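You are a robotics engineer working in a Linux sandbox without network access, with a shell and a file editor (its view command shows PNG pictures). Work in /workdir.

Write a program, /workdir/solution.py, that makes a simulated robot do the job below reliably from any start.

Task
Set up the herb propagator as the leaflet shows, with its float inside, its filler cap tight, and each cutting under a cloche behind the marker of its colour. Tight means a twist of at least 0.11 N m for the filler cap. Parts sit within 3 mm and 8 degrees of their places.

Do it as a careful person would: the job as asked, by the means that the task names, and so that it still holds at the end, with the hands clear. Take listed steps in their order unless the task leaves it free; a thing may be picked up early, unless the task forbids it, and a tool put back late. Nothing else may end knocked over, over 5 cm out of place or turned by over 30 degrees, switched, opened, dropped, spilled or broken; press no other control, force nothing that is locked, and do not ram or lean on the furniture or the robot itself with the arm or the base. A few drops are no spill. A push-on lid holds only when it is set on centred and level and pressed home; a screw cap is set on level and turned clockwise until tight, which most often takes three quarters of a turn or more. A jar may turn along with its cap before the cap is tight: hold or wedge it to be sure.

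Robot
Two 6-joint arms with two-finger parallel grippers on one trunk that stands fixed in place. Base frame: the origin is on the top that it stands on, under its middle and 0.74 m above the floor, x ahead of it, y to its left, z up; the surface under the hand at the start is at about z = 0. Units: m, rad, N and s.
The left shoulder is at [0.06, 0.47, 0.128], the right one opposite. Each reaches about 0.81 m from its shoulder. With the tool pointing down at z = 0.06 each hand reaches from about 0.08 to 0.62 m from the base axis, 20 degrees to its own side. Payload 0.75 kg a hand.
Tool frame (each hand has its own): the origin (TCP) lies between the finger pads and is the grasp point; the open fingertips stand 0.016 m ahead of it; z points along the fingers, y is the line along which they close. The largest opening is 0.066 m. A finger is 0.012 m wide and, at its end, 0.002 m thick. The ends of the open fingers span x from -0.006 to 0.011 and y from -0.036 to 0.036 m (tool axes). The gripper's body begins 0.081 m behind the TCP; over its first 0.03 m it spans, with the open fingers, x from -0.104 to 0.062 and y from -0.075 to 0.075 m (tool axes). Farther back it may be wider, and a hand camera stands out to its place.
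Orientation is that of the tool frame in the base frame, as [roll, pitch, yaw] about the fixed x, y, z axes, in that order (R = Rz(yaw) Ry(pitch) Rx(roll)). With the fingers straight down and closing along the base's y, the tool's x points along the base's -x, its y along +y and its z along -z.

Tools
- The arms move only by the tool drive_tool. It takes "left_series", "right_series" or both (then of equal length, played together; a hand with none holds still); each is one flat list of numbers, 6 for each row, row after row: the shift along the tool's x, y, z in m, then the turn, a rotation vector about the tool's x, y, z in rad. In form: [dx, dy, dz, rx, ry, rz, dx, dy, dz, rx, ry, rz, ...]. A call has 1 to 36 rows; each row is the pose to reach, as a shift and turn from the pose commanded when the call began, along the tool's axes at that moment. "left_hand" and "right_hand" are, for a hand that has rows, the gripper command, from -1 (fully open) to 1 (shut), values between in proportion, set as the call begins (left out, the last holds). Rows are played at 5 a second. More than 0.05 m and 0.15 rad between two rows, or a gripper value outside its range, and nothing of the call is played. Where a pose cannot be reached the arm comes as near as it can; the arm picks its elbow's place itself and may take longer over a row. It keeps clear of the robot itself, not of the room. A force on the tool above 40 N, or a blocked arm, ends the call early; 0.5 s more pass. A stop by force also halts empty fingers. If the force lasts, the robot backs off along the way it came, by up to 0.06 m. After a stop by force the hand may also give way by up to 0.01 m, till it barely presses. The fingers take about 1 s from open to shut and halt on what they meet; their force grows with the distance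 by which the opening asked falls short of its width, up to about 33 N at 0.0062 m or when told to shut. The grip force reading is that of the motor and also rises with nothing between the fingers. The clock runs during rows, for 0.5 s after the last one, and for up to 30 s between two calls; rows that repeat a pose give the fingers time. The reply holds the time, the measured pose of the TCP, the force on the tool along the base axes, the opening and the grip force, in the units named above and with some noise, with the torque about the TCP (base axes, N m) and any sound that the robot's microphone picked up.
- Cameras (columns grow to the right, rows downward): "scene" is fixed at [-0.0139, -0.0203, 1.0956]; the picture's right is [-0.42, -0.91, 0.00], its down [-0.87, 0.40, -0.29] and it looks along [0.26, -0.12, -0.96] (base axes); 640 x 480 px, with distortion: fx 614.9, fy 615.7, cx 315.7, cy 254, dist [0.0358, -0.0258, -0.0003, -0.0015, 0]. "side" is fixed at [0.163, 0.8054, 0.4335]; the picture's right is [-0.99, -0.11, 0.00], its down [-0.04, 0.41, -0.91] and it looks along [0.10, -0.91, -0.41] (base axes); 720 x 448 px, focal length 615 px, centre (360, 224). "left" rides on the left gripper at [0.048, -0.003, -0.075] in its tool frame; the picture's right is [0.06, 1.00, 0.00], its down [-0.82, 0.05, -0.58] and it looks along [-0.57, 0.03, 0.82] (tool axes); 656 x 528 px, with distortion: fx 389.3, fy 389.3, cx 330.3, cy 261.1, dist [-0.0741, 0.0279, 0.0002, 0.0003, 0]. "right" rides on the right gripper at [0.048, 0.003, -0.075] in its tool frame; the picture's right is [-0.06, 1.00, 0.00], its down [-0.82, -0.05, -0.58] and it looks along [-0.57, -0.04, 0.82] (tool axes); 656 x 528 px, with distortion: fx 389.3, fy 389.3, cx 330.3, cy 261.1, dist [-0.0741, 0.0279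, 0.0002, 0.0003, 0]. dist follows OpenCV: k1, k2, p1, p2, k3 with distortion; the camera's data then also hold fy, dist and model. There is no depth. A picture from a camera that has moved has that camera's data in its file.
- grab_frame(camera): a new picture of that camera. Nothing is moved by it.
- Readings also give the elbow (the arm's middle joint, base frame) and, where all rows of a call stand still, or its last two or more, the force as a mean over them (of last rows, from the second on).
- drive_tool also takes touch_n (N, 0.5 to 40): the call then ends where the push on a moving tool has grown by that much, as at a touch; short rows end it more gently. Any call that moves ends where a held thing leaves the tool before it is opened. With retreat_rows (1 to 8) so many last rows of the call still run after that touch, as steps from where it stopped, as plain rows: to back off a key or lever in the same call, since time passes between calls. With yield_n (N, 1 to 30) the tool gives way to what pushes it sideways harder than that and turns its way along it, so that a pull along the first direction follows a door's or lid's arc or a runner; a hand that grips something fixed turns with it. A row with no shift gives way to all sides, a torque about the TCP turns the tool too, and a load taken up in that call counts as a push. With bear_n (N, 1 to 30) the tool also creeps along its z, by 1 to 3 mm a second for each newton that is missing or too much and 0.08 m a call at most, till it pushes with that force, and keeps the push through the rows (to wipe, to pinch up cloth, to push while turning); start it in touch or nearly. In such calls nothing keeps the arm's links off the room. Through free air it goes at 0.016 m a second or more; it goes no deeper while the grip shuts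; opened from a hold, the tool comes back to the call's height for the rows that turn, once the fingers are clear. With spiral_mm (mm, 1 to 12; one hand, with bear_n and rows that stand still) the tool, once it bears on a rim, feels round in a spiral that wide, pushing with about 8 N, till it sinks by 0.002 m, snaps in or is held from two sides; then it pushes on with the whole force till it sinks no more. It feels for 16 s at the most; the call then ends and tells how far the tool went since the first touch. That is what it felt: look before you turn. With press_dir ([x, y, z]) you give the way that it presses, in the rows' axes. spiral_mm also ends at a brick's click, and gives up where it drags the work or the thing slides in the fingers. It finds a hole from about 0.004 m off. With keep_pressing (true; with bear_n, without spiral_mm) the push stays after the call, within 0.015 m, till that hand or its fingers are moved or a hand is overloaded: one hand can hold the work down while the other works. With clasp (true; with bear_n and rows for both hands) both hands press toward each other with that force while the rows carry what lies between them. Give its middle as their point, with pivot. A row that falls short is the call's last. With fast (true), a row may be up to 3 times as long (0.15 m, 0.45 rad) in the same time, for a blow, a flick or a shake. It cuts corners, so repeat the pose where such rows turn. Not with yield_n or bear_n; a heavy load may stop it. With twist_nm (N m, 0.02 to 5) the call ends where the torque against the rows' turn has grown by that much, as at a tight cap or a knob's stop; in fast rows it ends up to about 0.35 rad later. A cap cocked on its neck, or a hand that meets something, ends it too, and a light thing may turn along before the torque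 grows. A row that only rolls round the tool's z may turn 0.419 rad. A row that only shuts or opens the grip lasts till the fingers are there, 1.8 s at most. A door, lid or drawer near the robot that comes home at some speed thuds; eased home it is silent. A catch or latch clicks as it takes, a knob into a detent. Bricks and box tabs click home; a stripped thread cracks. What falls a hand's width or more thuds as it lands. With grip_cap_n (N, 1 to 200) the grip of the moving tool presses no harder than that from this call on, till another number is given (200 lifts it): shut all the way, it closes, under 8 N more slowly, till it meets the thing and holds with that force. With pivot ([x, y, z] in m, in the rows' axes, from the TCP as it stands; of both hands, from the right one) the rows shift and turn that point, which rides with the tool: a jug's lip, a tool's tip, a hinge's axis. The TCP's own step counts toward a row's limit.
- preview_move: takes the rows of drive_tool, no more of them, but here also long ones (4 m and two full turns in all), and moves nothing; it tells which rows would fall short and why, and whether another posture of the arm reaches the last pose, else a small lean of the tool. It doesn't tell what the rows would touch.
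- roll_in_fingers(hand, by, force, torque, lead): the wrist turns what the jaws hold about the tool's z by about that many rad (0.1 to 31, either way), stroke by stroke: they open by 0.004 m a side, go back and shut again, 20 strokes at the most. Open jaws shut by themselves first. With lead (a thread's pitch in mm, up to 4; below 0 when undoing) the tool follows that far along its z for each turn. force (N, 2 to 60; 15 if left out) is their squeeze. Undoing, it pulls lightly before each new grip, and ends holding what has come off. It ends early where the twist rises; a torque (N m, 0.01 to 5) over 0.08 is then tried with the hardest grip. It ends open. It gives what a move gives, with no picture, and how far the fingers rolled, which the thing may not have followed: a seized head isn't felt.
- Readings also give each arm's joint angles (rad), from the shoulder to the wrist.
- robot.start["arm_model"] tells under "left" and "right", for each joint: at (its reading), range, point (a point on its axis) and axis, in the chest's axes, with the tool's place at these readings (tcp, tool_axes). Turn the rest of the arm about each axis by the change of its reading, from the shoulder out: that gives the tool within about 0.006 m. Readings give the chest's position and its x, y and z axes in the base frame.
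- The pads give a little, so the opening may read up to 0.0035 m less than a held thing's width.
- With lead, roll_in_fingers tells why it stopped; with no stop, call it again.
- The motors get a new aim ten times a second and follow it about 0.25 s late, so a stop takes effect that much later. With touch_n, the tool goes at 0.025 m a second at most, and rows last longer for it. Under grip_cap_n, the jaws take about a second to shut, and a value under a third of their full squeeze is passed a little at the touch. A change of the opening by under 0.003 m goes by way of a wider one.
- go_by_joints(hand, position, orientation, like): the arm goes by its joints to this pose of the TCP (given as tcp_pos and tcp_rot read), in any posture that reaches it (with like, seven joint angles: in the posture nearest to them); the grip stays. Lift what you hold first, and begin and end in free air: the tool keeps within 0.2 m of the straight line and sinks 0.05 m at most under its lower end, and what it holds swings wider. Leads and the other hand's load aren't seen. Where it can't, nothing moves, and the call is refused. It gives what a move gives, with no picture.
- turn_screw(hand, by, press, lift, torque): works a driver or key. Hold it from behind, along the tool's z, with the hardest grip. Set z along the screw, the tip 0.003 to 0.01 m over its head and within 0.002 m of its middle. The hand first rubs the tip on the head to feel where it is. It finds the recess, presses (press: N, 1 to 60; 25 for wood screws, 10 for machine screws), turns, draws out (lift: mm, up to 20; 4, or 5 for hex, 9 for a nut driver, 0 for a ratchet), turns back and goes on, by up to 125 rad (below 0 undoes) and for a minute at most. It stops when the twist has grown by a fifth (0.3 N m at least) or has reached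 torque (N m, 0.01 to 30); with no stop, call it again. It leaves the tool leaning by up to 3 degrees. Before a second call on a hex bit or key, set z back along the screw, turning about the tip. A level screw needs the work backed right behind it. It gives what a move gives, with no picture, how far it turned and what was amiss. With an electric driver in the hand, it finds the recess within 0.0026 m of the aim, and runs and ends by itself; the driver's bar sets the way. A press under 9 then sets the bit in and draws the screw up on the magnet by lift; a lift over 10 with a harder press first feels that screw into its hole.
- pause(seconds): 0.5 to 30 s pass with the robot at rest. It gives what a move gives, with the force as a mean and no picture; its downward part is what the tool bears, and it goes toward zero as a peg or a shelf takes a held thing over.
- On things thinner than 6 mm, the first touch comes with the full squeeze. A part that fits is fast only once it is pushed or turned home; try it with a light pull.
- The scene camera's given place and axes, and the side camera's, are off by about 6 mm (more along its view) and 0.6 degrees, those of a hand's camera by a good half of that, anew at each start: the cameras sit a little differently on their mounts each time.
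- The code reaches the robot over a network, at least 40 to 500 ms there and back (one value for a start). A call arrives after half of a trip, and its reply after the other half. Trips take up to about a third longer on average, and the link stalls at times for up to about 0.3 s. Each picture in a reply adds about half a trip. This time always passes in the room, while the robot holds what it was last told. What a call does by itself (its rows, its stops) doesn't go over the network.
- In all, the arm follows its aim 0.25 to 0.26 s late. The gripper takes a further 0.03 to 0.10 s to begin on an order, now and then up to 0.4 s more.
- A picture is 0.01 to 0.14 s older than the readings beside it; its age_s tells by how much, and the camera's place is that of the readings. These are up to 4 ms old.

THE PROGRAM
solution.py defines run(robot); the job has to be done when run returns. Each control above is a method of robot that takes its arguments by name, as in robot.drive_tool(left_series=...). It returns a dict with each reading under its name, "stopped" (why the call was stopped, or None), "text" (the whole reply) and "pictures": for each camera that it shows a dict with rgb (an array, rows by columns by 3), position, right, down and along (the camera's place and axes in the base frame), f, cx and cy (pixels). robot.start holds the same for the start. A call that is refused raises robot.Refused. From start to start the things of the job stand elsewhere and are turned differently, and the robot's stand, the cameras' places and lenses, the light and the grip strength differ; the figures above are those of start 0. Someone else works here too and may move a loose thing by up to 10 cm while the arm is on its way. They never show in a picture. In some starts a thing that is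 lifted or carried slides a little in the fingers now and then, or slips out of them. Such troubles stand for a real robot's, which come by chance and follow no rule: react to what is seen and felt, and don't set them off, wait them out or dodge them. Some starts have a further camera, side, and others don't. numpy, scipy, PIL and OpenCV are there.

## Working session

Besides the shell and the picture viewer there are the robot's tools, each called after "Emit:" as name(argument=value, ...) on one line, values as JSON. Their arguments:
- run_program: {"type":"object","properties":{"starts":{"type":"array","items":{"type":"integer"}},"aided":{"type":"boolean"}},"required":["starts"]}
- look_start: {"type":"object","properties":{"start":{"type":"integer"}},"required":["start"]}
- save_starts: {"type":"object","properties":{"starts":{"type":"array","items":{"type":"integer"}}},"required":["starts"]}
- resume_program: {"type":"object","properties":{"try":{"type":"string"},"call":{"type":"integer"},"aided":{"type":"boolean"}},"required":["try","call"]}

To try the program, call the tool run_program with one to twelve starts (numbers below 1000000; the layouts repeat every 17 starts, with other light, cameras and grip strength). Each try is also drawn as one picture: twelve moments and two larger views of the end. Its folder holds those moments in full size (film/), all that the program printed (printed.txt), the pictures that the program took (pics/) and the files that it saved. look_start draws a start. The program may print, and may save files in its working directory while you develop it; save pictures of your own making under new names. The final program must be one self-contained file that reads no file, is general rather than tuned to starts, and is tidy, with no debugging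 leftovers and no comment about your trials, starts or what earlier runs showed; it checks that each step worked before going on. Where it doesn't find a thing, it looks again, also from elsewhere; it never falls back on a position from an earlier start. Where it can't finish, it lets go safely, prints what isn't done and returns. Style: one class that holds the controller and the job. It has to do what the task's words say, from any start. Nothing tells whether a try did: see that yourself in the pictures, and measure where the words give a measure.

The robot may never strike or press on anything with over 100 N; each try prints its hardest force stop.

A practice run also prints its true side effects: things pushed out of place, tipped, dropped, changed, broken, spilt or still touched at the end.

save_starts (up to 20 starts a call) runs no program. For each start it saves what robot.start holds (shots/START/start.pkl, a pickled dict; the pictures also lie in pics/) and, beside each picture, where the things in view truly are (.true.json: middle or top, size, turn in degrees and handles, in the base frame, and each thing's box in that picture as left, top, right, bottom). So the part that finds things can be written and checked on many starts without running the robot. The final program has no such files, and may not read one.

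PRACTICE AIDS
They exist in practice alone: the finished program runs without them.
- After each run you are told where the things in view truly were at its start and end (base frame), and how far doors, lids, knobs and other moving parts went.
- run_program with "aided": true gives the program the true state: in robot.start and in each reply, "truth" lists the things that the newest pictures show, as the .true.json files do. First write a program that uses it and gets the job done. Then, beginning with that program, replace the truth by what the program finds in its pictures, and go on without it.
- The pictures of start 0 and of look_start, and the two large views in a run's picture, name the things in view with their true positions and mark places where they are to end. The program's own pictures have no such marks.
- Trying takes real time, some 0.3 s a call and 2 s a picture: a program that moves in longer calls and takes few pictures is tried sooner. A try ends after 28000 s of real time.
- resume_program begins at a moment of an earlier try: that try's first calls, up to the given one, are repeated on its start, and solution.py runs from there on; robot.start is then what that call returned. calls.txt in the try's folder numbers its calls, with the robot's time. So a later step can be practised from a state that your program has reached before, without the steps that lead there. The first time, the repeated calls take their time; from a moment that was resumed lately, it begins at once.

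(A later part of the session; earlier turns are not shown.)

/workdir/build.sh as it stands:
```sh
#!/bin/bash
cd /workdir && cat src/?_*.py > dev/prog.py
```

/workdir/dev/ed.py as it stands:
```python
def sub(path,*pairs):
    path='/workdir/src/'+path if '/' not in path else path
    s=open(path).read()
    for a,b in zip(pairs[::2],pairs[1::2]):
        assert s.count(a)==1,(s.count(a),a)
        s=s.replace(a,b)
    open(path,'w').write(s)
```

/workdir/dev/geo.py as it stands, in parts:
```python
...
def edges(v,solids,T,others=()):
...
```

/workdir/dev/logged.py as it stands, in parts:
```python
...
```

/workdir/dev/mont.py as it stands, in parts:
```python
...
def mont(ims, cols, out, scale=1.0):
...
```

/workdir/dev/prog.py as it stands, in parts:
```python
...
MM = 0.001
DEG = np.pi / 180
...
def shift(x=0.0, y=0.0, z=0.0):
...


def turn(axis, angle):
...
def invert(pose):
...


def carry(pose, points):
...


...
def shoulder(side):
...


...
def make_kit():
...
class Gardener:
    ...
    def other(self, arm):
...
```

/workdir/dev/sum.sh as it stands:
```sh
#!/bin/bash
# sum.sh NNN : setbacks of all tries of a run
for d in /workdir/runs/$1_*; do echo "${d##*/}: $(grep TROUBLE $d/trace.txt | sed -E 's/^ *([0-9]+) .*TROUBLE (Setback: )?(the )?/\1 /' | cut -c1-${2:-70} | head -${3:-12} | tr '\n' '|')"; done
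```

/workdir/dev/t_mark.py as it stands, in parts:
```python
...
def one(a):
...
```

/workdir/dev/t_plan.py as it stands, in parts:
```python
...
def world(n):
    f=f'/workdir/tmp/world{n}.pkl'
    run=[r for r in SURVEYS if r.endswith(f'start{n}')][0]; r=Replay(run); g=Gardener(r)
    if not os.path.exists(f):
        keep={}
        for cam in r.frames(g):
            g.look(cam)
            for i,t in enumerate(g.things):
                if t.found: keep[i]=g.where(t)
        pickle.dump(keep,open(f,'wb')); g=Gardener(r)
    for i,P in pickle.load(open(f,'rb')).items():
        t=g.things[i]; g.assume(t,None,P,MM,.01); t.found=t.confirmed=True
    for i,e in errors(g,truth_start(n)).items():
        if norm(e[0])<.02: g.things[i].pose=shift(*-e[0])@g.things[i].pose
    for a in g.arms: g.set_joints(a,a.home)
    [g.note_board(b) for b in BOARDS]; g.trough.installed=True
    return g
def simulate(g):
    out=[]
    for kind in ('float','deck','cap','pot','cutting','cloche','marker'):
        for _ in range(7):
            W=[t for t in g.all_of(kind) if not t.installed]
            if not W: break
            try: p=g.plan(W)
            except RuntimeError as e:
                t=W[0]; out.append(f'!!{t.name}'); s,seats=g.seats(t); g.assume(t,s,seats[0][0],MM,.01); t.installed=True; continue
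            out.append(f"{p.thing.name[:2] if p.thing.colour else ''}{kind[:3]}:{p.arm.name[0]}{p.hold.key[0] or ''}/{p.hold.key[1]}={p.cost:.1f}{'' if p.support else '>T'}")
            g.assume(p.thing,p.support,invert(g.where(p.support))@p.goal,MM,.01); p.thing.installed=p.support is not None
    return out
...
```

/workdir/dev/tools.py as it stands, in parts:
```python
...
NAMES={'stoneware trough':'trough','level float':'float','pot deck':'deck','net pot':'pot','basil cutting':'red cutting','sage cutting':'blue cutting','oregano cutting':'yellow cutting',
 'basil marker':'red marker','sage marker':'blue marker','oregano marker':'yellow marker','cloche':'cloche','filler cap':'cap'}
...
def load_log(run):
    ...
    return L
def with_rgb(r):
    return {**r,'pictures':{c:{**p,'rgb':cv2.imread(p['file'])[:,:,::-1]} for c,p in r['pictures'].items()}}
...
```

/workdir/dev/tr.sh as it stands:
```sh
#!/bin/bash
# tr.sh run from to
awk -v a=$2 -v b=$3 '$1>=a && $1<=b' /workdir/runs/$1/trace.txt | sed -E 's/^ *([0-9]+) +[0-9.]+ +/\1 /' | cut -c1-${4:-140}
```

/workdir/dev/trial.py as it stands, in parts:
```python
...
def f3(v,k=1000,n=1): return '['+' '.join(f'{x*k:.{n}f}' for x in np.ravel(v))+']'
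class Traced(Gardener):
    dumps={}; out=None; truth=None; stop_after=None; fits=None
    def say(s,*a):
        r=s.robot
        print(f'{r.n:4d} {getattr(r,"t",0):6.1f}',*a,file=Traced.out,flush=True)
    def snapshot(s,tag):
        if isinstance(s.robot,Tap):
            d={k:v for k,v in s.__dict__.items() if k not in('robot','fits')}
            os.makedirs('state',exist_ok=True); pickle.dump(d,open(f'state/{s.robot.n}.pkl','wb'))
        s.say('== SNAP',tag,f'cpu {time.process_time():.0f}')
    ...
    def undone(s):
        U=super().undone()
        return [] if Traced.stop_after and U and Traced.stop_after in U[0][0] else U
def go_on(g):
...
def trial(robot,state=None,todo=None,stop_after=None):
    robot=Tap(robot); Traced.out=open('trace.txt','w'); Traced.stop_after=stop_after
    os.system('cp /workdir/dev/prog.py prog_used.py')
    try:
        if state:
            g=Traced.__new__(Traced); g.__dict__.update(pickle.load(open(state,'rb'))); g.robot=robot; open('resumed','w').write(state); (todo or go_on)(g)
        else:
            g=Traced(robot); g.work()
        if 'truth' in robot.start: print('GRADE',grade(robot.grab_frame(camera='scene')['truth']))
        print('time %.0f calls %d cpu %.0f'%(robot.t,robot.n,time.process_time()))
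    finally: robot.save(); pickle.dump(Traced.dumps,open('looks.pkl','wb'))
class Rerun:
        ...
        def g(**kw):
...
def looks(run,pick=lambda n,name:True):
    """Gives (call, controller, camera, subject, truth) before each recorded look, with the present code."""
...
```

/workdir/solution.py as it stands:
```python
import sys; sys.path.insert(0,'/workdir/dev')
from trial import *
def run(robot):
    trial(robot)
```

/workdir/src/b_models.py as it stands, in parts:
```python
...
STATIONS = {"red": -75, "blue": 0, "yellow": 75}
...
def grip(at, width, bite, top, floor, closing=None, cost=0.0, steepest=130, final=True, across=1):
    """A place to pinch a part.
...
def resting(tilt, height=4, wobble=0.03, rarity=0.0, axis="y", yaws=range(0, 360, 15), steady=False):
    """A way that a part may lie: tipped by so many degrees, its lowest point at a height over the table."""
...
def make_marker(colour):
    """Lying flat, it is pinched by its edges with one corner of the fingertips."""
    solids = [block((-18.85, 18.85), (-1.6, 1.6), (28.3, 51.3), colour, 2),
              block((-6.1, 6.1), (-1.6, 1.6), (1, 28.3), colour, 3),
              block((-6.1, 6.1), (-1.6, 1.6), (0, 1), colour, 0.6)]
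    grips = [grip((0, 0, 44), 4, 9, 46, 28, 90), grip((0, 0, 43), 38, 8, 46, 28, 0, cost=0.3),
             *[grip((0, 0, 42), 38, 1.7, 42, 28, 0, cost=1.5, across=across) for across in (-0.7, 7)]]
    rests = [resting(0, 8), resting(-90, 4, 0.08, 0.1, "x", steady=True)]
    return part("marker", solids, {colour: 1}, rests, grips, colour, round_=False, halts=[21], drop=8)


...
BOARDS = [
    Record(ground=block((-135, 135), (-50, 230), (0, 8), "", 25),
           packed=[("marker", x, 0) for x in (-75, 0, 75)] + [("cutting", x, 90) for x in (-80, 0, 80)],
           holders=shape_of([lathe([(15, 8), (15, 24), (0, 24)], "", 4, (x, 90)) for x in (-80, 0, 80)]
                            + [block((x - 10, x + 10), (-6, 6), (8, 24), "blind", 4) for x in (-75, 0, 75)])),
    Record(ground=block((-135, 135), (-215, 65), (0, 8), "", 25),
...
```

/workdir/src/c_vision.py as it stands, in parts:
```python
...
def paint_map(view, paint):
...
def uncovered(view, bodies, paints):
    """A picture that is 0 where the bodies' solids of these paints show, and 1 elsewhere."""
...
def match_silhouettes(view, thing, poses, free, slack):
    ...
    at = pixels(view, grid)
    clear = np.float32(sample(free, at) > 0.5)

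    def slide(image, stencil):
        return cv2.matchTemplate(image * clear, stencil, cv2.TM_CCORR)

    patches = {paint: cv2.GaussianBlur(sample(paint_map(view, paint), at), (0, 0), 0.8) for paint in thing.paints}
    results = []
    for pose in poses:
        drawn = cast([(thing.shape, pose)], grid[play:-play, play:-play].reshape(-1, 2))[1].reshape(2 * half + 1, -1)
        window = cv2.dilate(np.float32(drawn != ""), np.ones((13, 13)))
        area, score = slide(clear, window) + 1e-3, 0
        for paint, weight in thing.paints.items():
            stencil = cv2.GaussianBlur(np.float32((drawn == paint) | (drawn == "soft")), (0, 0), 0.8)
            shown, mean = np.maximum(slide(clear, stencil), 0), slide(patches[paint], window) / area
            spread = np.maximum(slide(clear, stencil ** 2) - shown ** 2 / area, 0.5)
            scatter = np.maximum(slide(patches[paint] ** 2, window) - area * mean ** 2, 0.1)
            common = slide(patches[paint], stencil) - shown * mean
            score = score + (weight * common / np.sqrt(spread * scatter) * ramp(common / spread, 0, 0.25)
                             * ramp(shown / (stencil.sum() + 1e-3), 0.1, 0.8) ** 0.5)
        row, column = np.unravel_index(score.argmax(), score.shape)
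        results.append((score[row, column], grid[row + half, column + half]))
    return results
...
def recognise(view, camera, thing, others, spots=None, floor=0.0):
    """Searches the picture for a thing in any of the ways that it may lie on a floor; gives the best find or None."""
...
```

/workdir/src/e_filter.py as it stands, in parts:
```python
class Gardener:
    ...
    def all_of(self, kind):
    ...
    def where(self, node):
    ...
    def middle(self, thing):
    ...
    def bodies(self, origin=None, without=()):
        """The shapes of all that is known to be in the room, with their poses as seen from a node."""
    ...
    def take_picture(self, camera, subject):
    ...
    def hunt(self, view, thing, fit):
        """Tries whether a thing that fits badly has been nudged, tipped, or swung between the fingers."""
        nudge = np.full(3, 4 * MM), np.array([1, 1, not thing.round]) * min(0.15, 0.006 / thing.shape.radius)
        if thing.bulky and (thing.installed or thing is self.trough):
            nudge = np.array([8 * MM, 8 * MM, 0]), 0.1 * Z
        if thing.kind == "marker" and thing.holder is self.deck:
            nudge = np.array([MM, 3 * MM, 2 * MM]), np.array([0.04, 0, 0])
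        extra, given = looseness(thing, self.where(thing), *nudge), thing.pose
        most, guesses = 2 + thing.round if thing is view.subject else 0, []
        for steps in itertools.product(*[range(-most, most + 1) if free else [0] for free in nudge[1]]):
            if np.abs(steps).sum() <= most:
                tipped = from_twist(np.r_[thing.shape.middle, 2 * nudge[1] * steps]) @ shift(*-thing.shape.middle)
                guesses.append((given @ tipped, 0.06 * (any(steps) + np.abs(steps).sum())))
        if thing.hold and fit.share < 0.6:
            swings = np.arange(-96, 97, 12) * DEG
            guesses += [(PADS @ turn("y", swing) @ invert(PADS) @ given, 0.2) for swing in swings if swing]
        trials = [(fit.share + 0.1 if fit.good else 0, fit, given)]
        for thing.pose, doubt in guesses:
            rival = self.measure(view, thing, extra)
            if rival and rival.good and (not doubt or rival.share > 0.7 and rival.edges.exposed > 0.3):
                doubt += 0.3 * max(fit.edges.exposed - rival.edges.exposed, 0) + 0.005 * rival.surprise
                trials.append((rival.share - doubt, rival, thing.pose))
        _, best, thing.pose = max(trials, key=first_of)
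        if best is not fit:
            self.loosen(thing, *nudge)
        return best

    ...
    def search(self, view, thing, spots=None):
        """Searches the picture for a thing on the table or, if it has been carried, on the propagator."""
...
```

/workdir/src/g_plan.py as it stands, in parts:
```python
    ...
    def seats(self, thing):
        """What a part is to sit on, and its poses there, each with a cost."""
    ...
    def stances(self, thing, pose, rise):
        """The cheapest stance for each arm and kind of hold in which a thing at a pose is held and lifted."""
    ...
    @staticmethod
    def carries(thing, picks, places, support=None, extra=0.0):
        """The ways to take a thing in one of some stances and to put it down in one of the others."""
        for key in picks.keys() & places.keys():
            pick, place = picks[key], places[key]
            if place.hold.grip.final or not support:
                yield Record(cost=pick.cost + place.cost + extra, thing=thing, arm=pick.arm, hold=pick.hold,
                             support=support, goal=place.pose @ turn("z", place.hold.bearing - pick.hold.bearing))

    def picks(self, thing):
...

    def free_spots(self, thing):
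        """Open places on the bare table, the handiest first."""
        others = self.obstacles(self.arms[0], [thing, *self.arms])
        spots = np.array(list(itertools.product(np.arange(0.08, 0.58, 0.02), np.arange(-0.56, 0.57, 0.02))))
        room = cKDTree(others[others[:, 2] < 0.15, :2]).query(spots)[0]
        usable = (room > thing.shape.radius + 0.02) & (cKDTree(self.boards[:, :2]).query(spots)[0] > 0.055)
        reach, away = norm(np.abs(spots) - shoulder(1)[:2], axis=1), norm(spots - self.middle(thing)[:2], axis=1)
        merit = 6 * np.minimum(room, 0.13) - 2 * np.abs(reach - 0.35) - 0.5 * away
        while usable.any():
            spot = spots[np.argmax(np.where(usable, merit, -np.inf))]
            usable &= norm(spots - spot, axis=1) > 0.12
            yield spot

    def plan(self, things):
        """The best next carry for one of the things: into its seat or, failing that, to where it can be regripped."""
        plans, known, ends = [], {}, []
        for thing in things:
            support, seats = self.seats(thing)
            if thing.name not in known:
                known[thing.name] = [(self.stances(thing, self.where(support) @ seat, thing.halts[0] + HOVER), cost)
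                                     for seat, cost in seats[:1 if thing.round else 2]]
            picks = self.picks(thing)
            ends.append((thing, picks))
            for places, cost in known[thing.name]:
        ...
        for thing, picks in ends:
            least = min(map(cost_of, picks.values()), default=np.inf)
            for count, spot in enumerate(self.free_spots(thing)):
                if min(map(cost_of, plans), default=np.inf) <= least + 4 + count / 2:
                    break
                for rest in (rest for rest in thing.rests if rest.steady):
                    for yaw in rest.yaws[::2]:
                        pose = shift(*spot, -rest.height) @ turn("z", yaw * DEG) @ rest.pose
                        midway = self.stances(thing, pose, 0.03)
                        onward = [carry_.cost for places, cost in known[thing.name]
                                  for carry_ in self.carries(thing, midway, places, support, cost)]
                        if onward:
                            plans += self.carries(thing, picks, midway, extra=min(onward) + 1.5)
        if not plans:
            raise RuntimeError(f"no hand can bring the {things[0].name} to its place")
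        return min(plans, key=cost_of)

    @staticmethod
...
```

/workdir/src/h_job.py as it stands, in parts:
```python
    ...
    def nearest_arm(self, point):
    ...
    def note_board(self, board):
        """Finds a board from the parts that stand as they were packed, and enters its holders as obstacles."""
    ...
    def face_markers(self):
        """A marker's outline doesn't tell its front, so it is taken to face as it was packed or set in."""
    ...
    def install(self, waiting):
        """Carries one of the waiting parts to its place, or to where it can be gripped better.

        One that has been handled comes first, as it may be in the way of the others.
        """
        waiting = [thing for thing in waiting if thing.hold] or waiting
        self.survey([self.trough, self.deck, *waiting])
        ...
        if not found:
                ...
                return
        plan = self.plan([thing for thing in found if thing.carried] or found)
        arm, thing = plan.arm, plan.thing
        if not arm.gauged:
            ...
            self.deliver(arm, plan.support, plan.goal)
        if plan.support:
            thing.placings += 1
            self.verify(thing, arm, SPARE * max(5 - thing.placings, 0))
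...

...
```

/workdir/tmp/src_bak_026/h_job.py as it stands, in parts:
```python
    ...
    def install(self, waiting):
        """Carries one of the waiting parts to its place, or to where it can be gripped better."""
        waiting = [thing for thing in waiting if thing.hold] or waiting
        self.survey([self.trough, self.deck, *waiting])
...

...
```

View /workdir/tmp/m.png

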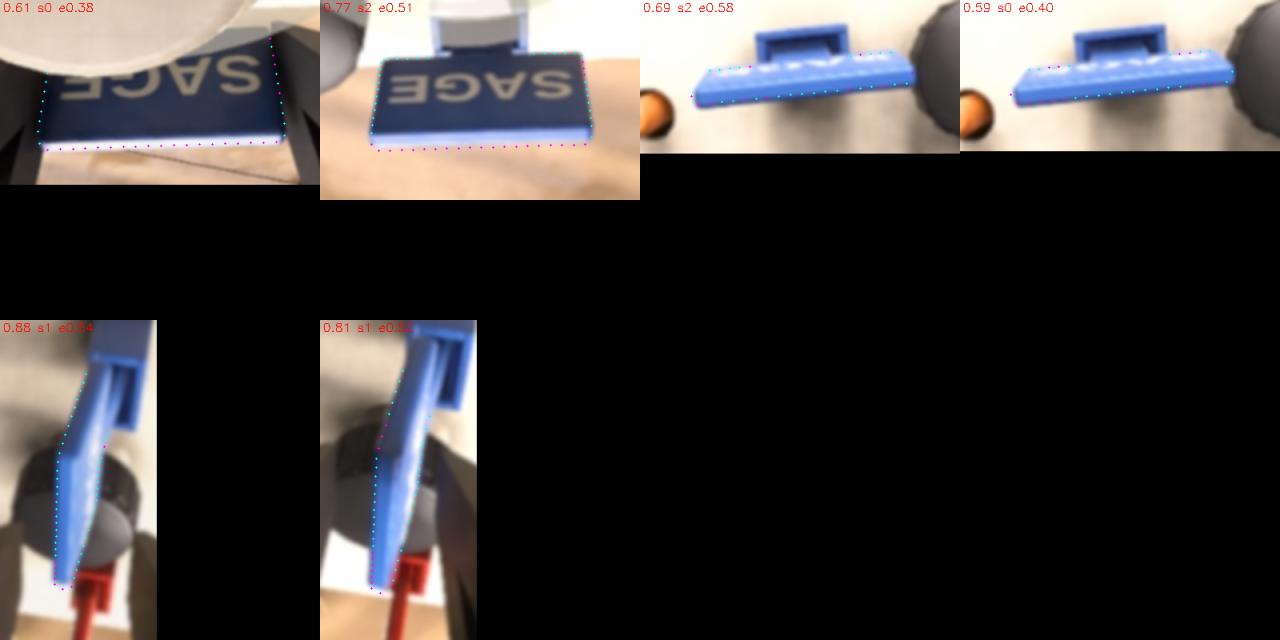

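```bash
cd /workdir/dev; python - <<'EOF'
from ed import sub
sub('e_filter.py','''nudge = np.array([MM, 3 * MM, 2 * MM]), np.array([0.04, 0, 0])''','''nudge = np.full(3, 2 * MM), np.array([0.04, 0, 0])''')
sub('g_plan.py','''        if not plans:
            raise''','''        if not plans:
            for thing in things:
                thing.confirmed, thing.judged = bool(thing.hold), False
            raise''')
sub('/workdir/dev/trial.py','''open('resumed','w').write(state); (todo''','''open('resumed','w').write(state); [t.__dict__.update(f.__dict__) for t,f in zip(g.things,make_kit())]; (todo''')
EOF
cat > res.sh <<'EOF'
#!/bin/bash
# res.sh run call : makes solution.py resume from that snapshot
/workdir/build.sh
printf 'import sys; sys.path.insert(0,"/workdir/dev")\nfrom trial import *\ndef run(robot):\n    trial(robot,state="/workdir/runs/%s/state/%s.pkl")\n' $1 $2 > /workdir/solution.py
EOF
chmod +x res.sh; ./res.sh 028_start108 857
```

```text
(no output)
```

Emit:
resume_program(try="028_start108", call=857, aided=true)

```text
start 108: the program ran to its end; ended at 4939 s after 1181 calls; force stops 0; side effects: none; picture: runs/031_start108/film.png
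truly, at the start (base frame, m): stoneware trough middle [0.261, 0.05, 0.031], turned 112.0 degrees; level float middle [0.221, 0.418, 0.048], turned -89.0 degrees; pot deck middle [0.398, 0.335, 0.034], turned -89.0 degrees; net pot middle [0.2, -0.439, 0.024], turned 113.0 degrees; basil cutting middle [0.335, -0.32, 0.047], turned -90.0 degrees; basil marker middle [0.245, -0.24, 0.034], turned -90.0 degrees; cloche middle [0.253, 0.345, 0.051], turned -89.0 degrees; net pot middle [0.549, -0.253, 0.024], turned -29.0 degrees; sage cutting middle [0.335, -0.16, 0.047], turned -90.0 degrees; sage marker middle [0.245, -0.315, 0.034], turned -90.0 degrees; cloche middle [0.214, 0.252, 0.051], turned -89.0 degrees; net pot middle [0.42, -0.231, 0.032], turned -150.0 degrees; oregano cutting middle [0.335, -0.24, 0.047], turned -90.0 degrees; oregano marker middle [0.245, -0.165, 0.034], turned -90.0 degrees; cloche middle [0.302, 0.259, 0.051], turned -89.0 degrees; filler cap middle [0.281, 0.418, 0.016], turned -89.0 degrees
truly, at the end (base frame, m): stoneware trough middle [0.262, 0.049, 0.031], turned 112.0 degrees; level float middle [0.276, 0.096, 0.046], turned -133.0 degrees; pot deck middle [0.262, 0.049, 0.072], turned 112.0 degrees; net pot middle [0.216, 0.112, 0.056], turned -61.0 degrees; basil cutting middle [0.272, -0.027, 0.091], turned -34.0 degrees; basil marker middle [0.327, -0.005, 0.094], turned 112.0 degrees; cloche middle [0.244, 0.043, 0.111], turned -117.0 degrees; net pot middle [0.244, 0.043, 0.056], turned -68.0 degrees; sage cutting middle [0.244, 0.044, 0.091], turned 39.0 degrees; sage marker middle [0.3, 0.064, 0.094], turned 112.0 degrees; cloche middle [0.216, 0.112, 0.111], turned -98.0 degrees; net pot middle [0.273, -0.027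, 0.056], turned -124.0 degrees; oregano cutting middle [0.215, 0.112, 0.091], turned -104.0 degrees; oregano marker middle [0.119, -0.262, 0.002], turned 0.0 degrees; cloche middle [0.274, -0.028, 0.111], turned -115.0 degrees; filler cap middle [0.308, 0.027, 0.085], turned -16.0 degrees
Not done: put the yellow marker in, check it all o
GRADE blue cutting 2.2/0, yellow marker 433.6/90
time 4936 calls 1181 cpu 1621
```

```bash
cd /workdir; dev/sum.sh 031 60 14; dev/tr.sh 031_start108 0 135 150 | grep -v -E "step|SNAP" | tail -n +8 | head -50
```

```text
031_start108: 110 yellow marker isn't to be seen.|149 yellow marker isn't to be seen.|183 yellow marker isn't to be seen.|217 yellow marker isn't to be seen.|260 yellow marker isn't to be seen.|305 yellow marker isn't to be seen.|351 yellow marker isn't to be seen.|387 yellow marker isn't to be seen.|420 yellow marker isn't to be seen.|455 yellow marker isn't to be seen.|498 yellow marker isn't to be seen.|534 yellow marker isn't to be seen.|574 yellow marker isn't to be seen.|609 yellow marker isn't to be seen.|
17 travel r [296 65 163] w37.2
19 look#182 right  deck:0.85/s4/e0.33 blue marker:0.85/s0/e1.00 blue marker:0.15/s0/e1.00X blue marker:0.37/s6/e0.90X blue marker:0.56/s2/e0.98 blue m
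25 look#183 right  deck:0.91/s4/e0.25 blue marker:0.84/s0/e0.66 blue marker:0.55/s1/e1.00 blue marker:0.20/s3/e0.71X blue marker:0.56/s1/e0.99 blue ma
32 advance left 1.1
33 look#184 right  deck:0.91/s0/e0.14 blue marker:0.70/s0/e0.38 blue marker:0.24/s6/e0.49X blue marker:0.50/s3/e0.41 blue marker:0.60/s1/e0.40 blue ma
34 fingers 47.2 -> 46.9 g0
36 look#185 right  deck:0.85/s2/e0.22 blue marker:0.77/s1/e0.54 blue marker:0.38/s0/e0.54X blue marker:0.70/s1/e0.55 blue marker:0.73/s1/e0.54 blue ma
37 travel r [282 64 173] w66.1
38 look#186 right  deck:0.99/s1/e0.46 blue marker:0.85/s0/e0.30 chg[0.6 0.1 -0.4] tilt0.4 ERR[0.2 3.5 -0.6]-2
38 VERIFY blue marker True [-0.8 -41.3 -1.0] rot [-0.2 0.1 0.1]
40 PLAN yellow marker right (2, -60, 1) 7.7 TABLE [246 -162 34]
42 travel r [180 -162 89] w47.7
44 look#187 right  yellow marker:0.89/s1/e0.53 yellow marker:0.52/s2/e0.86 yellow marker:0.52/s4/e0.72 yellow marker:0.41/s1/e0.85X yellow marker:0.55
50 look#188 right  yellow marker:0.98/s0/e0.60 chg[-0.1 -0.1 0.1] tilt0.6 ERR[1.8 2.4 0.6]1
56 advance left -0.1
57 fingers 0.0 -> 37.2 g18
59 look#189 right  yellow marker:0.79/s0/e1.00 yellow marker:0.63/s2/e1.00 yellow marker:0.26/s2/e0.89X yellow marker:0.63/s4/e1.00 yellow marker:0.68
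60 travel r [120 -239 55] w37.2
62 look#190 right  yellow marker:0.49/s2/e1.00 yellow marker:0.32/s2/e1.00X yellow marker:0.22/s1/e0.91X yellow marker:0.40/s2/e1.00X yellow marker:0.
68 look#191 right  yellow marker:0.47/s2/e0.99 yellow marker:0.43/s2/e0.98X yellow marker:0.14/s1/e0.92X yellow marker:0.47/s2/e1.00 yellow marker:0.4
76 advance left 6.0
77 look#192 right  yellow marker:0.67/s1/e1.00 yellow marker:0.57/s2/e1.00 yellow marker:0.18/s0/e0.90X yellow marker:0.62/s3/e1.00 yellow marker:0.69
78 fingers 47.2 -> 45.8 g0
82 travel r [129 -281 153] w65.9
83 look#193 right  chg[-0.0 -0.0 -0.0] tilt89.5
84 travel r [304 -544 248] w65.9
85 look#194 scene  deck:0.91/s1/e0.46
86 travel r [245 -302 271] w65.9
87 look#195 right 
88 travel r [105 -118 272] w65.9
89 look#196 right 
90 travel r [454 -205 269] w65.9
91 look#197 right 
92 travel r [457 -426 273] w65.9
93 look#198 right 
94 travel r [401 -518 150] w65.9
95 look#199 right  chg[0.0 0.0 0.0] tilt0.7
96 travel r [197 -468 269] w65.9
97 look#200 right 
98 travel r [334 -100 275] w65.9
99 look#201 right  deck:0.90/s1/e0.31
100 travel r [305 -548 250] w65.9
101 travel l [224 117 270] w65.8
102 look#202 left  deck:0.93/s1/e0.29
103 travel l [243 364 269] w65.8
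104 look#203 left  deck:0.69/s0/e0.34X deck:0.73/s0/e0.35
105 travel l [371 252 268] w65.8
106 look#204 left 
107 travel l [394 432 268] w65.8
108 look#205 left 
```

```bash
cd /workdir/dev; python - <<'EOF'
from ed import sub
sub('/workdir/dev/trial.py','''        return [] if Traced.stop_after''','''        if time.time()>Traced.until: return []
        return [] if Traced.stop_after''','''    dumps={};''','''    until=1e18; dumps={};''','''        if state:
''','''        if state:
            Traced.until=time.time()+600
''')
from trial import *
ims=[]
realm=prog.match_silhouettes; realf=prog.fit_outline
for n,g,cam,sub,T in looks('031_start108',lambda n,_:n in(62,68,77,83,87,112)):
    t=g.all_of('marker')[2]; v=g.take_picture(cam,t); S=[]; F=[]
    prog.match_silhouettes=lambda *a:(S.append(realm(*a)),S[-1])[1]
    prog.fit_outline=lambda *a:(F.append(realf(*a)),F[-1])[1]
    O=g.bodies(cam,[t]); recognise(v,g.where(cam),t,O)
    print(n,[round(float(max(x[0] for x in s)),2) for s in S],[f'{f.share:.2f}/{f.edges.exposed:.2f}/{f.surprise:.0f}' for f in F if f],[(x['centre'],x['tilt']) for x in T if x['name']=='oregano marker'],f3(g.middle(t)))
    free=uncovered(v,O,{'blind','paper','yellow','white','glass'})
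    ims+=[np.uint8(v.rgb[...,::-1]),np.uint8(np.dstack([paint_map(v,'yellow')*255]*2+[np.maximum(paint_map(v,'yellow'),(1-free)*.4)*255]))]
mont(ims,4,'/workdir/tmp/m.png',.6)
EOF
cd ..; dev/tr.sh 031_start108 69 80 110
```

```text
69 step r z31.6 miss [-0.6 -0.4 -1.3] 0.3 F [-0.2 0.9 0.4] w37.2 g18
70 step r z32.6 miss [0.6 0.2 -0.3] 0.3 F [0.9 0.2 -1.4] w37.2 g18
71 step r z34.1 miss [0.1 1.1 1.1] 0.1 F [-0.6 -1.6 -2.2] w37.2 g18
72 step r z31.9 miss [-0.2 0.6 -1.1] 0.3 F [0.3 -0.8 0.4] w37.2 g18
73 step r z26.8 miss [-0.3 0.8 -0.5] 0.2 F [0.1 0.2 1.2] w37.2 g18
74 step r z21.7 miss [0.5 -0.6 -0.7] 0.1 F [0.1 0.9 1.7] w37.2 g18
75 step r z16.7 miss [0.5 -0.2 -0.5] 0.5 F [0.1 1.9 3.2] w37.2 g18
76 step r z16.5 miss [0.5 0.3 4.3] 0.8 F [2.2 2.5 22.1] w37.2 g18
76 advance left 6.0
77 look#192 right  yellow marker:0.67/s1/e1.00 yellow marker:0.57/s2/e1.00 yellow marker:0.18/s0/e0.90X yellow
78 fingers 47.2 -> 45.8 g0
79 step r z68.6 miss [-2.7 -1.1 0.2] 0.5 F [0.6 -0.1 -2.5] w47.0 g0
79 == SNAP put the yellow marker in cpu 80[ WARN:0@0.480] global loadsave.cpp:275 findDecoder imread_('/workdir/runs/031_start108/pics/000_right.png'): can't open/read file: check file path/integrity
Traceback (most recent call last):
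  File "<stdin>", line 10, in <module>
  File "/workdir/dev/trial.py", line 125, in looks
    r=Replay(run); g=Traced(r); D=pickle.load(open(f'/workdir/runs/{run}/looks.pkl','rb')); Traced.out=open('/workdir/tmp/trace.txt','w')
  File "/workdir/dev/tools.py", line 57, in __init__
    def __init__(s,run): s.L=load_log(run); s.start=with_rgb(s.L[0]['r'])
                                                    ~~~~~~~~^^^^^^^^^^^^^
  File "/workdir/dev/tools.py", line 55, in with_rgb
    return {**r,'pictures':{c:{**p,'rgb':cv2.imread(p['file'])[:,:,::-1]} for c,p in r['pictures'].items()}}
                                         ~~~~~~~~~~~~~~~~~~~~~^^^^^^^^^^
TypeError: 'NoneType' object is not subscriptable
```

View /workdir/tmp/m.png

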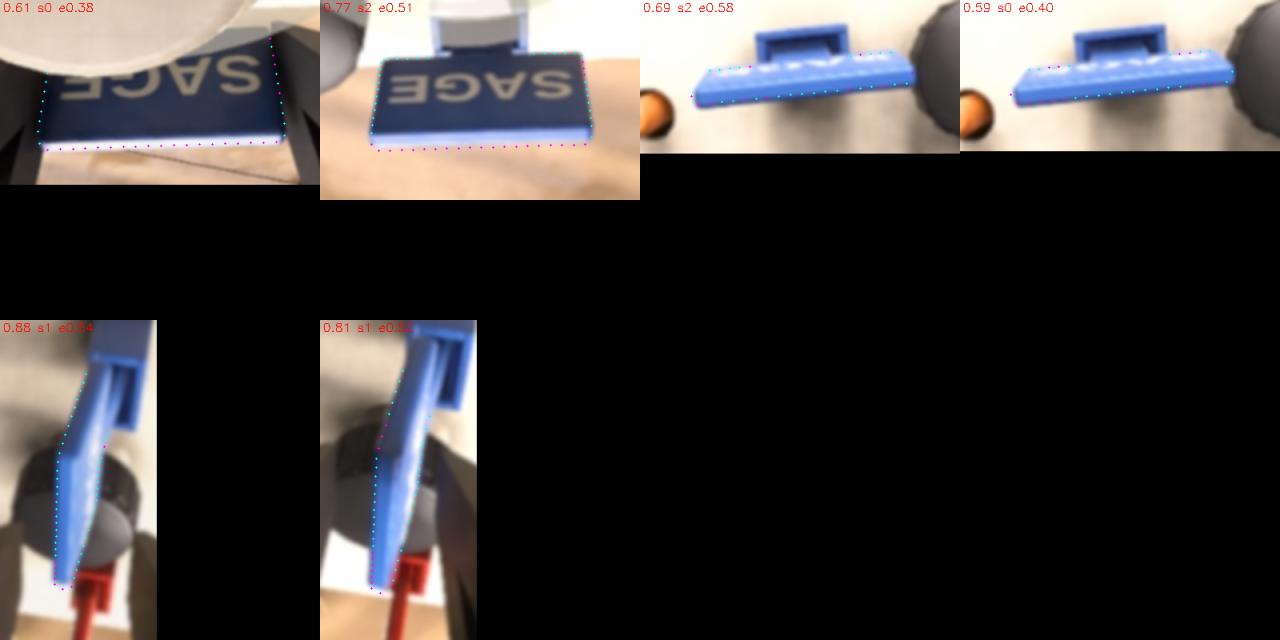

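```bash
cd /workdir/dev; python - <<'EOF'
from ed import sub
sub('/workdir/dev/tools.py','''s.L=load_log(run); s.start=with_rgb(s.L[0]['r'])''','''s.L=load_log(run); s.start=with_rgb(load_log(origin(run))[0]['r'])''','''def with_rgb(''','''def origin(run):
    import os
    f=f'/workdir/runs/{run}/resumed'
    return origin(open(f).read().split('/')[3]) if os.path.exists(f) else run
def with_rgb(''')
EOF
cat > t_why.py <<'EOF'
"""t_why.py run name calls -- silhouette scores, fits and paint maps of a search."""
from trial import *
run,name,calls=sys.argv[1],sys.argv[2],[int(a) for a in sys.argv[3:]]
ims=[]
realm=prog.match_silhouettes; realf=prog.fit_outline; realu=prog.uncovered
for n,g,cam,sub,T in looks(run,lambda n,_:n in calls):
    t=[t for t in g.things if t.name==name][0]; v=g.take_picture(cam,t); S=[]; F=[]; U=[]
    prog.match_silhouettes=lambda *a:(S.append(realm(*a)),S[-1])[1]
    prog.fit_outline=lambda *a:(F.append(realf(*a)),F[-1])[1]
    prog.uncovered=lambda *a:(U.append(realu(*a)),U[-1])[1]
    O=g.bodies(cam,[t]); recognise(v,g.where(cam),t,O)
    print(n,[round(float(max(x[0] for x in s)),2) for s in S],[f'{f.share:.2f}/{f.edges.exposed:.2f}/{f.surprise:.0f}' for f in F if f],[(x['centre'],x['tilt']) for x in T or [] if NAMES.get(x['name'])==name],f3(g.middle(t)))
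    m=paint_map(v,next(iter(t.paints)))
    ims+=[np.uint8(v.rgb[...,::-1]),np.uint8(np.dstack([m*255]*2+[np.maximum(m,(1-U[0])*.4)*255]))]
mont(ims,4,'/workdir/tmp/m.png',.55)
EOF
python t_why.py 031_start108 "yellow marker" 68 77 83 87
```

```text
68 [0.41, 0.69, 0.63, 0.51, 0.46, 0.47, 0.41, 0.54, 0.41, 0.29] ['0.01/0.82/0', '0.01/0.82/0', '0.00/0.81/0', '0.21/0.98/0', '0.06/0.96/0'] [([0.118, -0.261, 0.023], 89)] [120.6 -259.7 23.2]
77 [0.42, 0.8, 0.54, 0.49, 0.5, 0.64] ['0.52/0.99/1', '0.22/0.97/2', '0.09/0.94/0', '0.00/0.45/0', '0.19/0.83/0'] [([0.118, -0.261, 0.006], 89)] [120.7 -259.6 6.0]
83 [0.49, 0.55, 0.49, 0.51, 0.51, 0.49, 0.39, 0.46, 0.49, 0.51, 0.37, 0.55] ['0.27/1.00/1', '0.27/1.00/1', '0.45/1.00/2', '0.45/1.00/2', '0.23/1.00/1'] [([0.119, -0.262, 0.002], 90)] [120.9 -259.8 5.8]
87 [0.26, 0.15, 0.15, 0.09, 0.2, 0.07, 0.24, 0.09, 0.11, 0.01] [] [([0.119, -0.262, 0.002], 90)] [120.9 -259.8 5.8]
```

View /workdir/tmp/m.png

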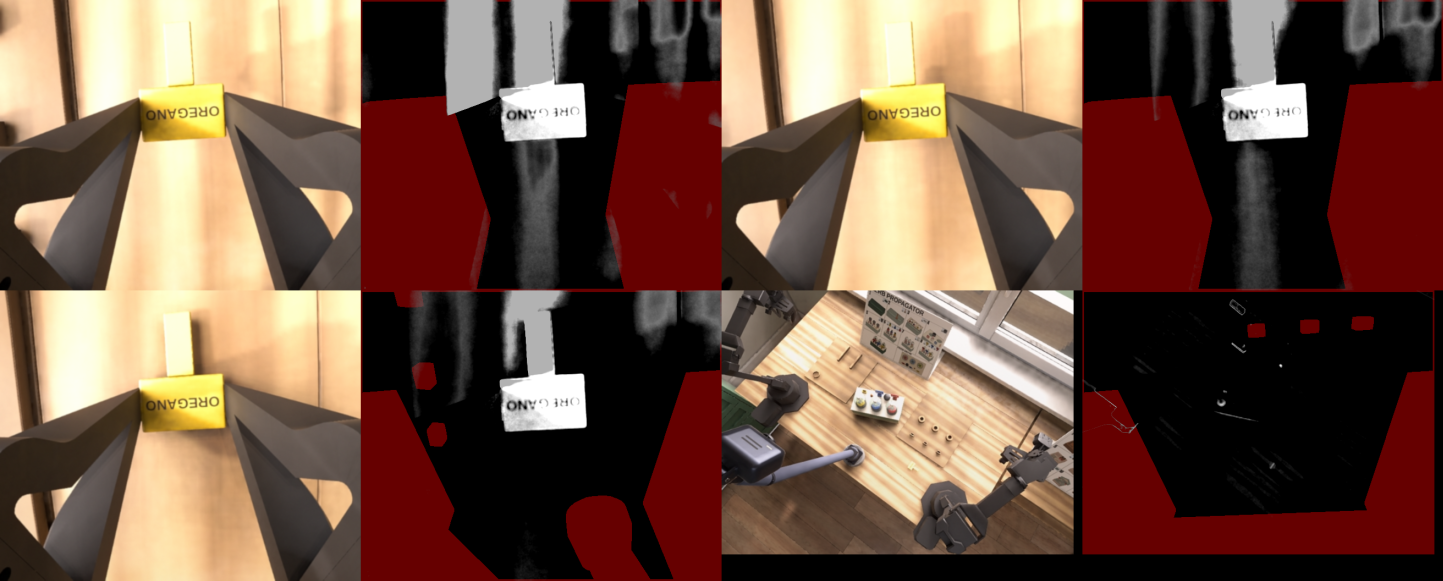

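```bash
cd /workdir/dev; python - <<'EOF'
from ed import sub
sub('g_plan.py','''    def carries(thing, picks, places, support=None, extra=0.0):''','''    def carries(thing, picks, places, support, extra, final=True):''',
'''            if place.hold.grip.final or not support:
                yield Record(cost=pick.cost + place.cost + extra, thing=thing, arm=pick.arm, hold=pick.hold,
                             support=support, goal=place.pose @ turn("z", place.hold.bearing - pick.hold.bearing))
''','''            if place.hold.grip.final or not final:
                yield Record(cost=pick.cost + place.cost + extra, thing=thing, arm=pick.arm, hold=pick.hold,
                             goal=place.pose @ turn("z", place.hold.bearing - pick.hold.bearing),
                             support=support, final=final)
''',
'''    def free_spots(self, thing):
        """Open places on the bare table, the handiest first."""
''','''    def stopovers(self, thing):
        """Supports and poses where a part can wait for a new grip, the handiest first.

        A marker stands in another's empty socket; the rest go to open places on the bare table.
        """
        if thing.kind == "marker":
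            yield self.deck, [self.where(self.deck) @ seat for other in self.all_of("marker")
                              if not other.installed and other is not thing for seat, _ in self.seats(other)[1]]
            return
''','''            yield spot
''','''            yield None, [shift(*spot, -rest.height) @ turn("z", yaw * DEG) @ rest.pose
                         for rest in thing.rests if rest.steady for yaw in rest.yaws[::2]]
''','''            for count, spot in enumerate(self.free_spots(thing)):''','''            for count, (stand, poses) in enumerate(self.stopovers(thing)):''',
'''                for rest in (rest for rest in thing.rests if rest.steady):
                    for yaw in rest.yaws[::2]:
                        pose = shift(*spot, -rest.height) @ turn("z", yaw * DEG) @ rest.pose
                        midway = self.stances(thing, pose, 0.03)
                        onward = [carry_.cost for places, cost in known[thing.name]
                                  for carry_ in self.carries(thing, midway, places, support, cost)]
                        if onward:
                            plans += self.carries(thing, picks, midway, extra=min(onward) + 1.5)
''','''                for pose in poses:
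                    midway = self.stances(thing, pose, 0.03)
                    onward = [carry_.cost for places, cost in known[thing.name]
                              for carry_ in self.carries(thing, midway, places, support, cost)]
                    if onward:
                        plans += self.carries(thing, picks, midway, stand, min(onward) + 1.5, final=False)
''')
sub('h_job.py','''        if plan.support:
            thing.placings''','''        if plan.final:
            thing.placings''',
'''        """Carries one of the waiting parts to its place, or to where it can be gripped better.

        One that has been handled comes first, as it may be in the way of the others.
        """
''','''        """Carries one of the waiting parts to its place, or to where it can be gripped better."""
''','''        plan = self.plan([thing for thing in found if thing.carried] or found)
''','''        plan = self.plan(self.foremost(found))
''')
sub('g_plan.py','''    def plan(self, things):''','''    def foremost(self, things):
        """Those of some like parts that should go next.

        One that has been handled may be in the way of the others. The marker with the farthest
        socket may have to change hands in a nearer one.
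        """
        things = [thing for thing in things if thing.carried] or things
        if things[0].kind != "marker":
            return things
        base = carry(invert(self.where(self.deck)), shoulder(self.nearest_arm(self.tray[:3, 3]).side))
        return [max(things, key=lambda marker: abs(STATIONS[marker.colour] * MM - base[0]))]

    def plan(self, things):''')
sub('b_models.py','''resting(-90, 4, 0.08, 0.1, "x", steady=True)''','''resting(-90, 4, 0.08, 0.1, "x")''')
sub('/workdir/dev/t_plan.py','p=g.plan(W)','p=g.plan(g.foremost(W))',"t=W[0]; out","t=g.foremost(W)[0]; out","'' if p.support else","'' if p.final else","p.thing.installed=p.support is not None","p.thing.installed=p.final; p.thing.carried=True","[g.note_board(b) for b in BOARDS];","g.tray=[g.note_board(b) for b in BOARDS][0]; g.face_markers();")
EOF
../build.sh; time python t_mark.py "[(13,.261,.05,112)]+[(13,x,y,a) for x,y in ((.26,.06),(.22,.15),(.32,0)) for a in range(0,360,30)]"
```

```text
(13, 0.261, 0.05, 112) 8s ye r1/-20=4.5>T ye l1/-10=0.6 bl r1/-20=2.4 re r1/-10=1.3
(13, 0.26, 0.06, 0) 4s ye r1/-10=0.5 bl r1/-10=0.5 re r1/-10=0.5
(13, 0.26, 0.06, 30) 3s ye r1/-40=1.4 bl r1/-10=0.5 re r1/-10=0.5
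(13, 0.26, 0.06, 60) 7s ye r1/-10=3.6>T ye l1/0=1.6 bl r1/-60=4.0 re r1/-10=0.5
(13, 0.26, 0.06, 90) 8s ye r1/0=4.0>T ye l1/10=1.7 bl r1/-20=3.3 re r1/0=0.8
(13, 0.26, 0.06, 120) 8s ye r1/-10=3.7>T ye l1/-10=0.9 bl r1/-20=2.6 re r1/-10=1.3
(13, 0.26, 0.06, 150) 3s ye r1/-20=3.2 bl r1/-20=2.4 re r1/-20=2.3
(13, 0.26, 0.06, 180) 4s re r1/30=3.7 bl r1/-20=2.4 ye r1/-10=1.8
(13, 0.26, 0.06, 210) 7s re r1/-10=3.2>T re l1/-20=0.5 bl r1/-20=2.8 ye r1/-10=1.2
(13, 0.26, 0.06, 240) 10s re r1/0=2.7>T re l1/-10=0.5 bl r1/0=2.7>T bl l1/-10=0.6 ye r1/0=0.7
(13, 0.26, 0.06, 270) 7s re r1/-10=2.6>T re l1/-10=0.6 bl r1/-20=0.8 ye r1/-10=0.5
(13, 0.26, 0.06, 300) 4s re r1/-20=0.9 bl r1/-10=0.5 ye r1/-10=0.5
(13, 0.26, 0.06, 330) 4s re r1/-10=0.5 bl r1/-10=0.5 ye r1/-10=0.5
(13, 0.22, 0.15, 0) 3s ye r1/-30=1.0 bl r1/-20=0.6 re r1/-20=0.6
(13, 0.22, 0.15, 30) 3s ye r1/-60=2.7 bl r1/-30=1.2 re r1/-10=0.5
(13, 0.22, 0.15, 60) 8s ye r1/-30=3.6>T ye l1/10=1.0 bl r1/-30=3.6>T bl l1/10=1.0 re r1/-30=1.1
(13, 0.22, 0.15, 90) 6s ye l/30=5.3 bl r/30=5.3 re r1/30=4.1
(13, 0.22, 0.15, 120) 7s ye l/30=5.5 bl r1/-30=5.7>T bl l1/0=1.1 re r1/30=3.7
(13, 0.22, 0.15, 150) 7s ye l/30=5.2 bl r1/-30=6.3>T bl l1/0=1.1 re r1/-30=4.7
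(13, 0.22, 0.15, 180) 7s re r1/-30=6.7>T re l1/0=1.3 bl r1/-30=6.6>T bl l1/0=1.2 ye r1/-30=5.0
(13, 0.22, 0.15, 210) 7s re r1/30=5.8>T re l1/-20=0.5 bl r1/30=5.8>T bl l1/-20=0.5 ye r1/30=3.8
(13, 0.22, 0.15, 240) 6s re l/50=6.1 bl r/-30=5.2 ye r1/30=4.1
(13, 0.22, 0.15, 270) 9s re r1/-30=3.3>T re l1/-10=0.6 bl r1/-30=3.3>T bl l1/-10=0.6 ye r1/-30=1.2
(13, 0.22, 0.15, 300) 7s re r1/-10=2.7>T re l1/-10=0.6 bl r1/-30=1.2 ye r1/-10=0.5
(13, 0.22, 0.15, 330) 3s re r1/-30=1.0 bl r1/-20=0.6 ye r1/-20=0.6
(13, 0.32, 0, 0) 4s ye r1/-10=0.5 bl r1/-10=0.5 re r1/-10=0.5
(13, 0.32, 0, 30) 3s ye r1/-30=1.3 bl r1/-10=0.5 re r1/-10=0.5
(13, 0.32, 0, 60) 7s ye r1/-20=6.9>T ye l1/-10=2.2 bl r1/0=1.2 re r1/-10=0.5
(13, 0.32, 0, 90) 7s ye r1/-20=6.2>T ye l1/10=2.2 bl r1/-10=1.6 re r1/0=0.8
(13, 0.32, 0, 120) 7s ye r1/-10=4.4>T ye l1/-10=1.3 bl r1/-10=1.6 re r1/-10=1.3
(13, 0.32, 0, 150) 3s ye r1/-10=1.8 re r1/-10=1.8 bl r1/-10=1.6
(13, 0.32, 0, 180) 3s re r1/-20=2.9 bl r1/-10=1.6 ye r1/-10=1.1
(13, 0.32, 0, 210) 7s re r1/0=2.8>T re l1/-20=0.5 bl r1/-10=1.6 ye r1/0=3.0
(13, 0.32, 0, 240) 7s re r1/-10=2.6>T re l1/-20=0.5 bl r1/0=1.3 ye r1/-20=1.1
(13, 0.32, 0, 270) 4s re r1/-40=1.5 bl r1/-10=0.5 ye r1/-20=1.1
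(13, 0.32, 0, 300) 4s re r1/-10=0.5 bl r1/-10=0.5 ye r1/-10=0.5
(13, 0.32, 0, 330) 4s re r1/-10=0.5 ye r1/-10=0.5 bl r1/-10=0.5
real	1m48.373s
user	3m29.586s
sys	0m0.366s
```

```bash
cd /workdir/dev; ./res.sh 028_start108 857; ./tr.sh 028_start115 640 720 130 | grep -E "PLAN|TROUBLE|VERIFY"; ./tr.sh 028_start114 60 200 130 | grep -E "PLAN|TROUBLE|VERIFY"; ./tr.sh 028_start114 700 775 170 | grep -E "PLAN|TROUBLE|VERIFY|look|advance" | sed -E 's/(yellow marker:[^ ]+ )(yellow marker:[^ ]+ )+/\1.. /'; cat logged.py | head -30
```

```text
642 VERIFY blue marker True [0.4 -40.6 -0.8] rot [0.9 -0.1 0.5]
644 PLAN yellow marker right (1, -20, 0) 2.6 seat [247 -165 35]
662 TROUBLE Setback: the right arm's move was cut short (stopped in row 8 (right hand): the held thing left the tool).
668 PLAN yellow marker right (2, -60, 1) 8.3 TABLE [147 -24 2]
699 PLAN yellow marker left (3, 50, 0) 3.0 seat [101 -239 1]
66 VERIFY float True [37.1 -30.1 5.8] rot [-0.3 0.1 43.3]
68 PLAN deck left (0, 10, 0) 0.4 seat [412 281 36]
83 TROUBLE Setback: the deck slipped out of the fingers.
88 PLAN deck left (0, 10, 0) 1.8 seat [409 283 36]
121 VERIFY deck True [-0.2 0.2 68.1] rot [-0.4 -0.1 0.0]
123 PLAN cap left (0, -10, 0) 0.1 seat [297 365 14]
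139 TROUBLE Setback: the left arm's move was cut short (stopped in row 1 (left hand): the held thing left the tool).
145 PLAN cap left (0, 0, 0) 0.1 seat [311 379 14]
176 VERIFY cap True [-37.1 -34.1 14.3] rot [0.7 -1.7 -59.3]
700 look#149 right  yellow marker:0.85/s0/e0.51 .. yellow
706 advance left -1.1
709 look#150 right  yellow marker:0.87/s0/e0.78 .. yellow
712 look#151 right  deck:0.95/s0/e0.22 yellow marker:0.82/s0/e0.94 .. yellow marker:0.61
718 look#152 right  deck:0.99/s0/e0.22 yellow marker:0.77/s0/e0.67 .. yellow marker:0.58
721 advance left 15.7
722 look#153 right  deck:1.00/s1/e0.23 yellow marker:0.95/s0/e0.62 chg[0.1 0.0 0.0] tilt0.6 ERR[3.8 -0.8 -1.6]-4
722 TROUBLE Setback: the yellow marker doesn't go into its place.
725 PLAN yellow marker right HELD 2.0 seat [217 -81 148]
728 look#154 right  deck:1.00/s0/e0.23 yellow marker:0.82/s1/e1.00 .. yellow marker:0.87/
730 look#155 right  deck:0.99/s0/e0.23 yellow marker:0.72/s0/e0.66 .. yellow marker:0.5
738 advance left 15.6
739 look#156 right  deck:0.99/s0/e0.23 yellow marker:0.94/s0/e0.62 chg[-0.1 -0.0 0.1] tilt0.8 ERR[3.7 -0.4 -1.7]-4
739 TROUBLE Setback: the yellow marker doesn't go into its place.
742 PLAN yellow marker right HELD 3.5 seat [219 -77 148]
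745 look#157 right  deck:0.92/s0/e0.23 yellow marker:0.72/s0/e0.99 .. yellow marker:0.84
748 look#158 right  deck:1.00/s0/e0.22 yellow marker:0.84/s0/e0.63 .. yellow marker:0.46/
753 advance left 15.8
754 look#159 right  deck:0.97/s0/e0.23 yellow marker:0.92/s0/e0.64 chg[-0.1 -0.1 0.0] tilt0.9 ERR[3.4 -0.1 -1.5]-4
754 TROUBLE Setback: the yellow marker doesn't go into its place.
757 PLAN yellow marker right HELD 4.9 seat [219 -80 146]
760 look#160 right  deck:0.98/s0/e0.22 yellow marker:0.81/s1/e1.00 .. yellow marker:0.87
764 look#161 right  deck:0.96/s0/e0.22 yellow marker:0.85/s2/e0.68 .. yellow marker:0.
769 advance left 0.2
770 look#162 right  deck:0.99/s1/e0.21 yellow marker:0.91/s2/e0.56 chg[0.3 0.0 0.1] tilt1.7 ERR[2.9 -0.7 -1.1]-0
773 look#163 right  deck:0.97/s0/e0.29 yellow marker:0.86/s0/e0.51 .. yellow marker:0.6
775 look#164 right  deck:0.98/s0/e0.26 yellow marker:0.82/s0/e0.53 .. yellow marker:0.7
775 VERIFY yellow marker True [75.0 -38.9 -1.6] rot [1.2 -0.3 0.5]
import sys,pickle,time,copy,os
sys.path.insert(0,'/workdir/dev')
import numpy as np
class Tap:
    """Logs all robot calls (pictures without pixels: those are in pics/)."""
    def __init__(s,robot):
        s._r=robot; s.start=robot.start; s.Refused=robot.Refused; s.log=[]; s.truth={}; s.n=0
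        s._rec('start',{},robot.start)
    def _rec(s,name,kw,r):
        q=dict(r); q['pictures']={c:{k:v for k,v in p.items() if k!='rgb'} for c,p in (r.get('pictures') or {}).items()}
        s.log.append(dict(name=name,kw=kw,r=q))
        if 't' in r: s.t=r['t']
    def __getattr__(s,name):
        f=getattr(s._r,name)
        def g(**kw):
            r=f(**kw); s.n+=1; s._rec(name,kw,r); return r
        return g
    def save(s): pickle.dump(s.log,open('log.pkl','wb'))
```

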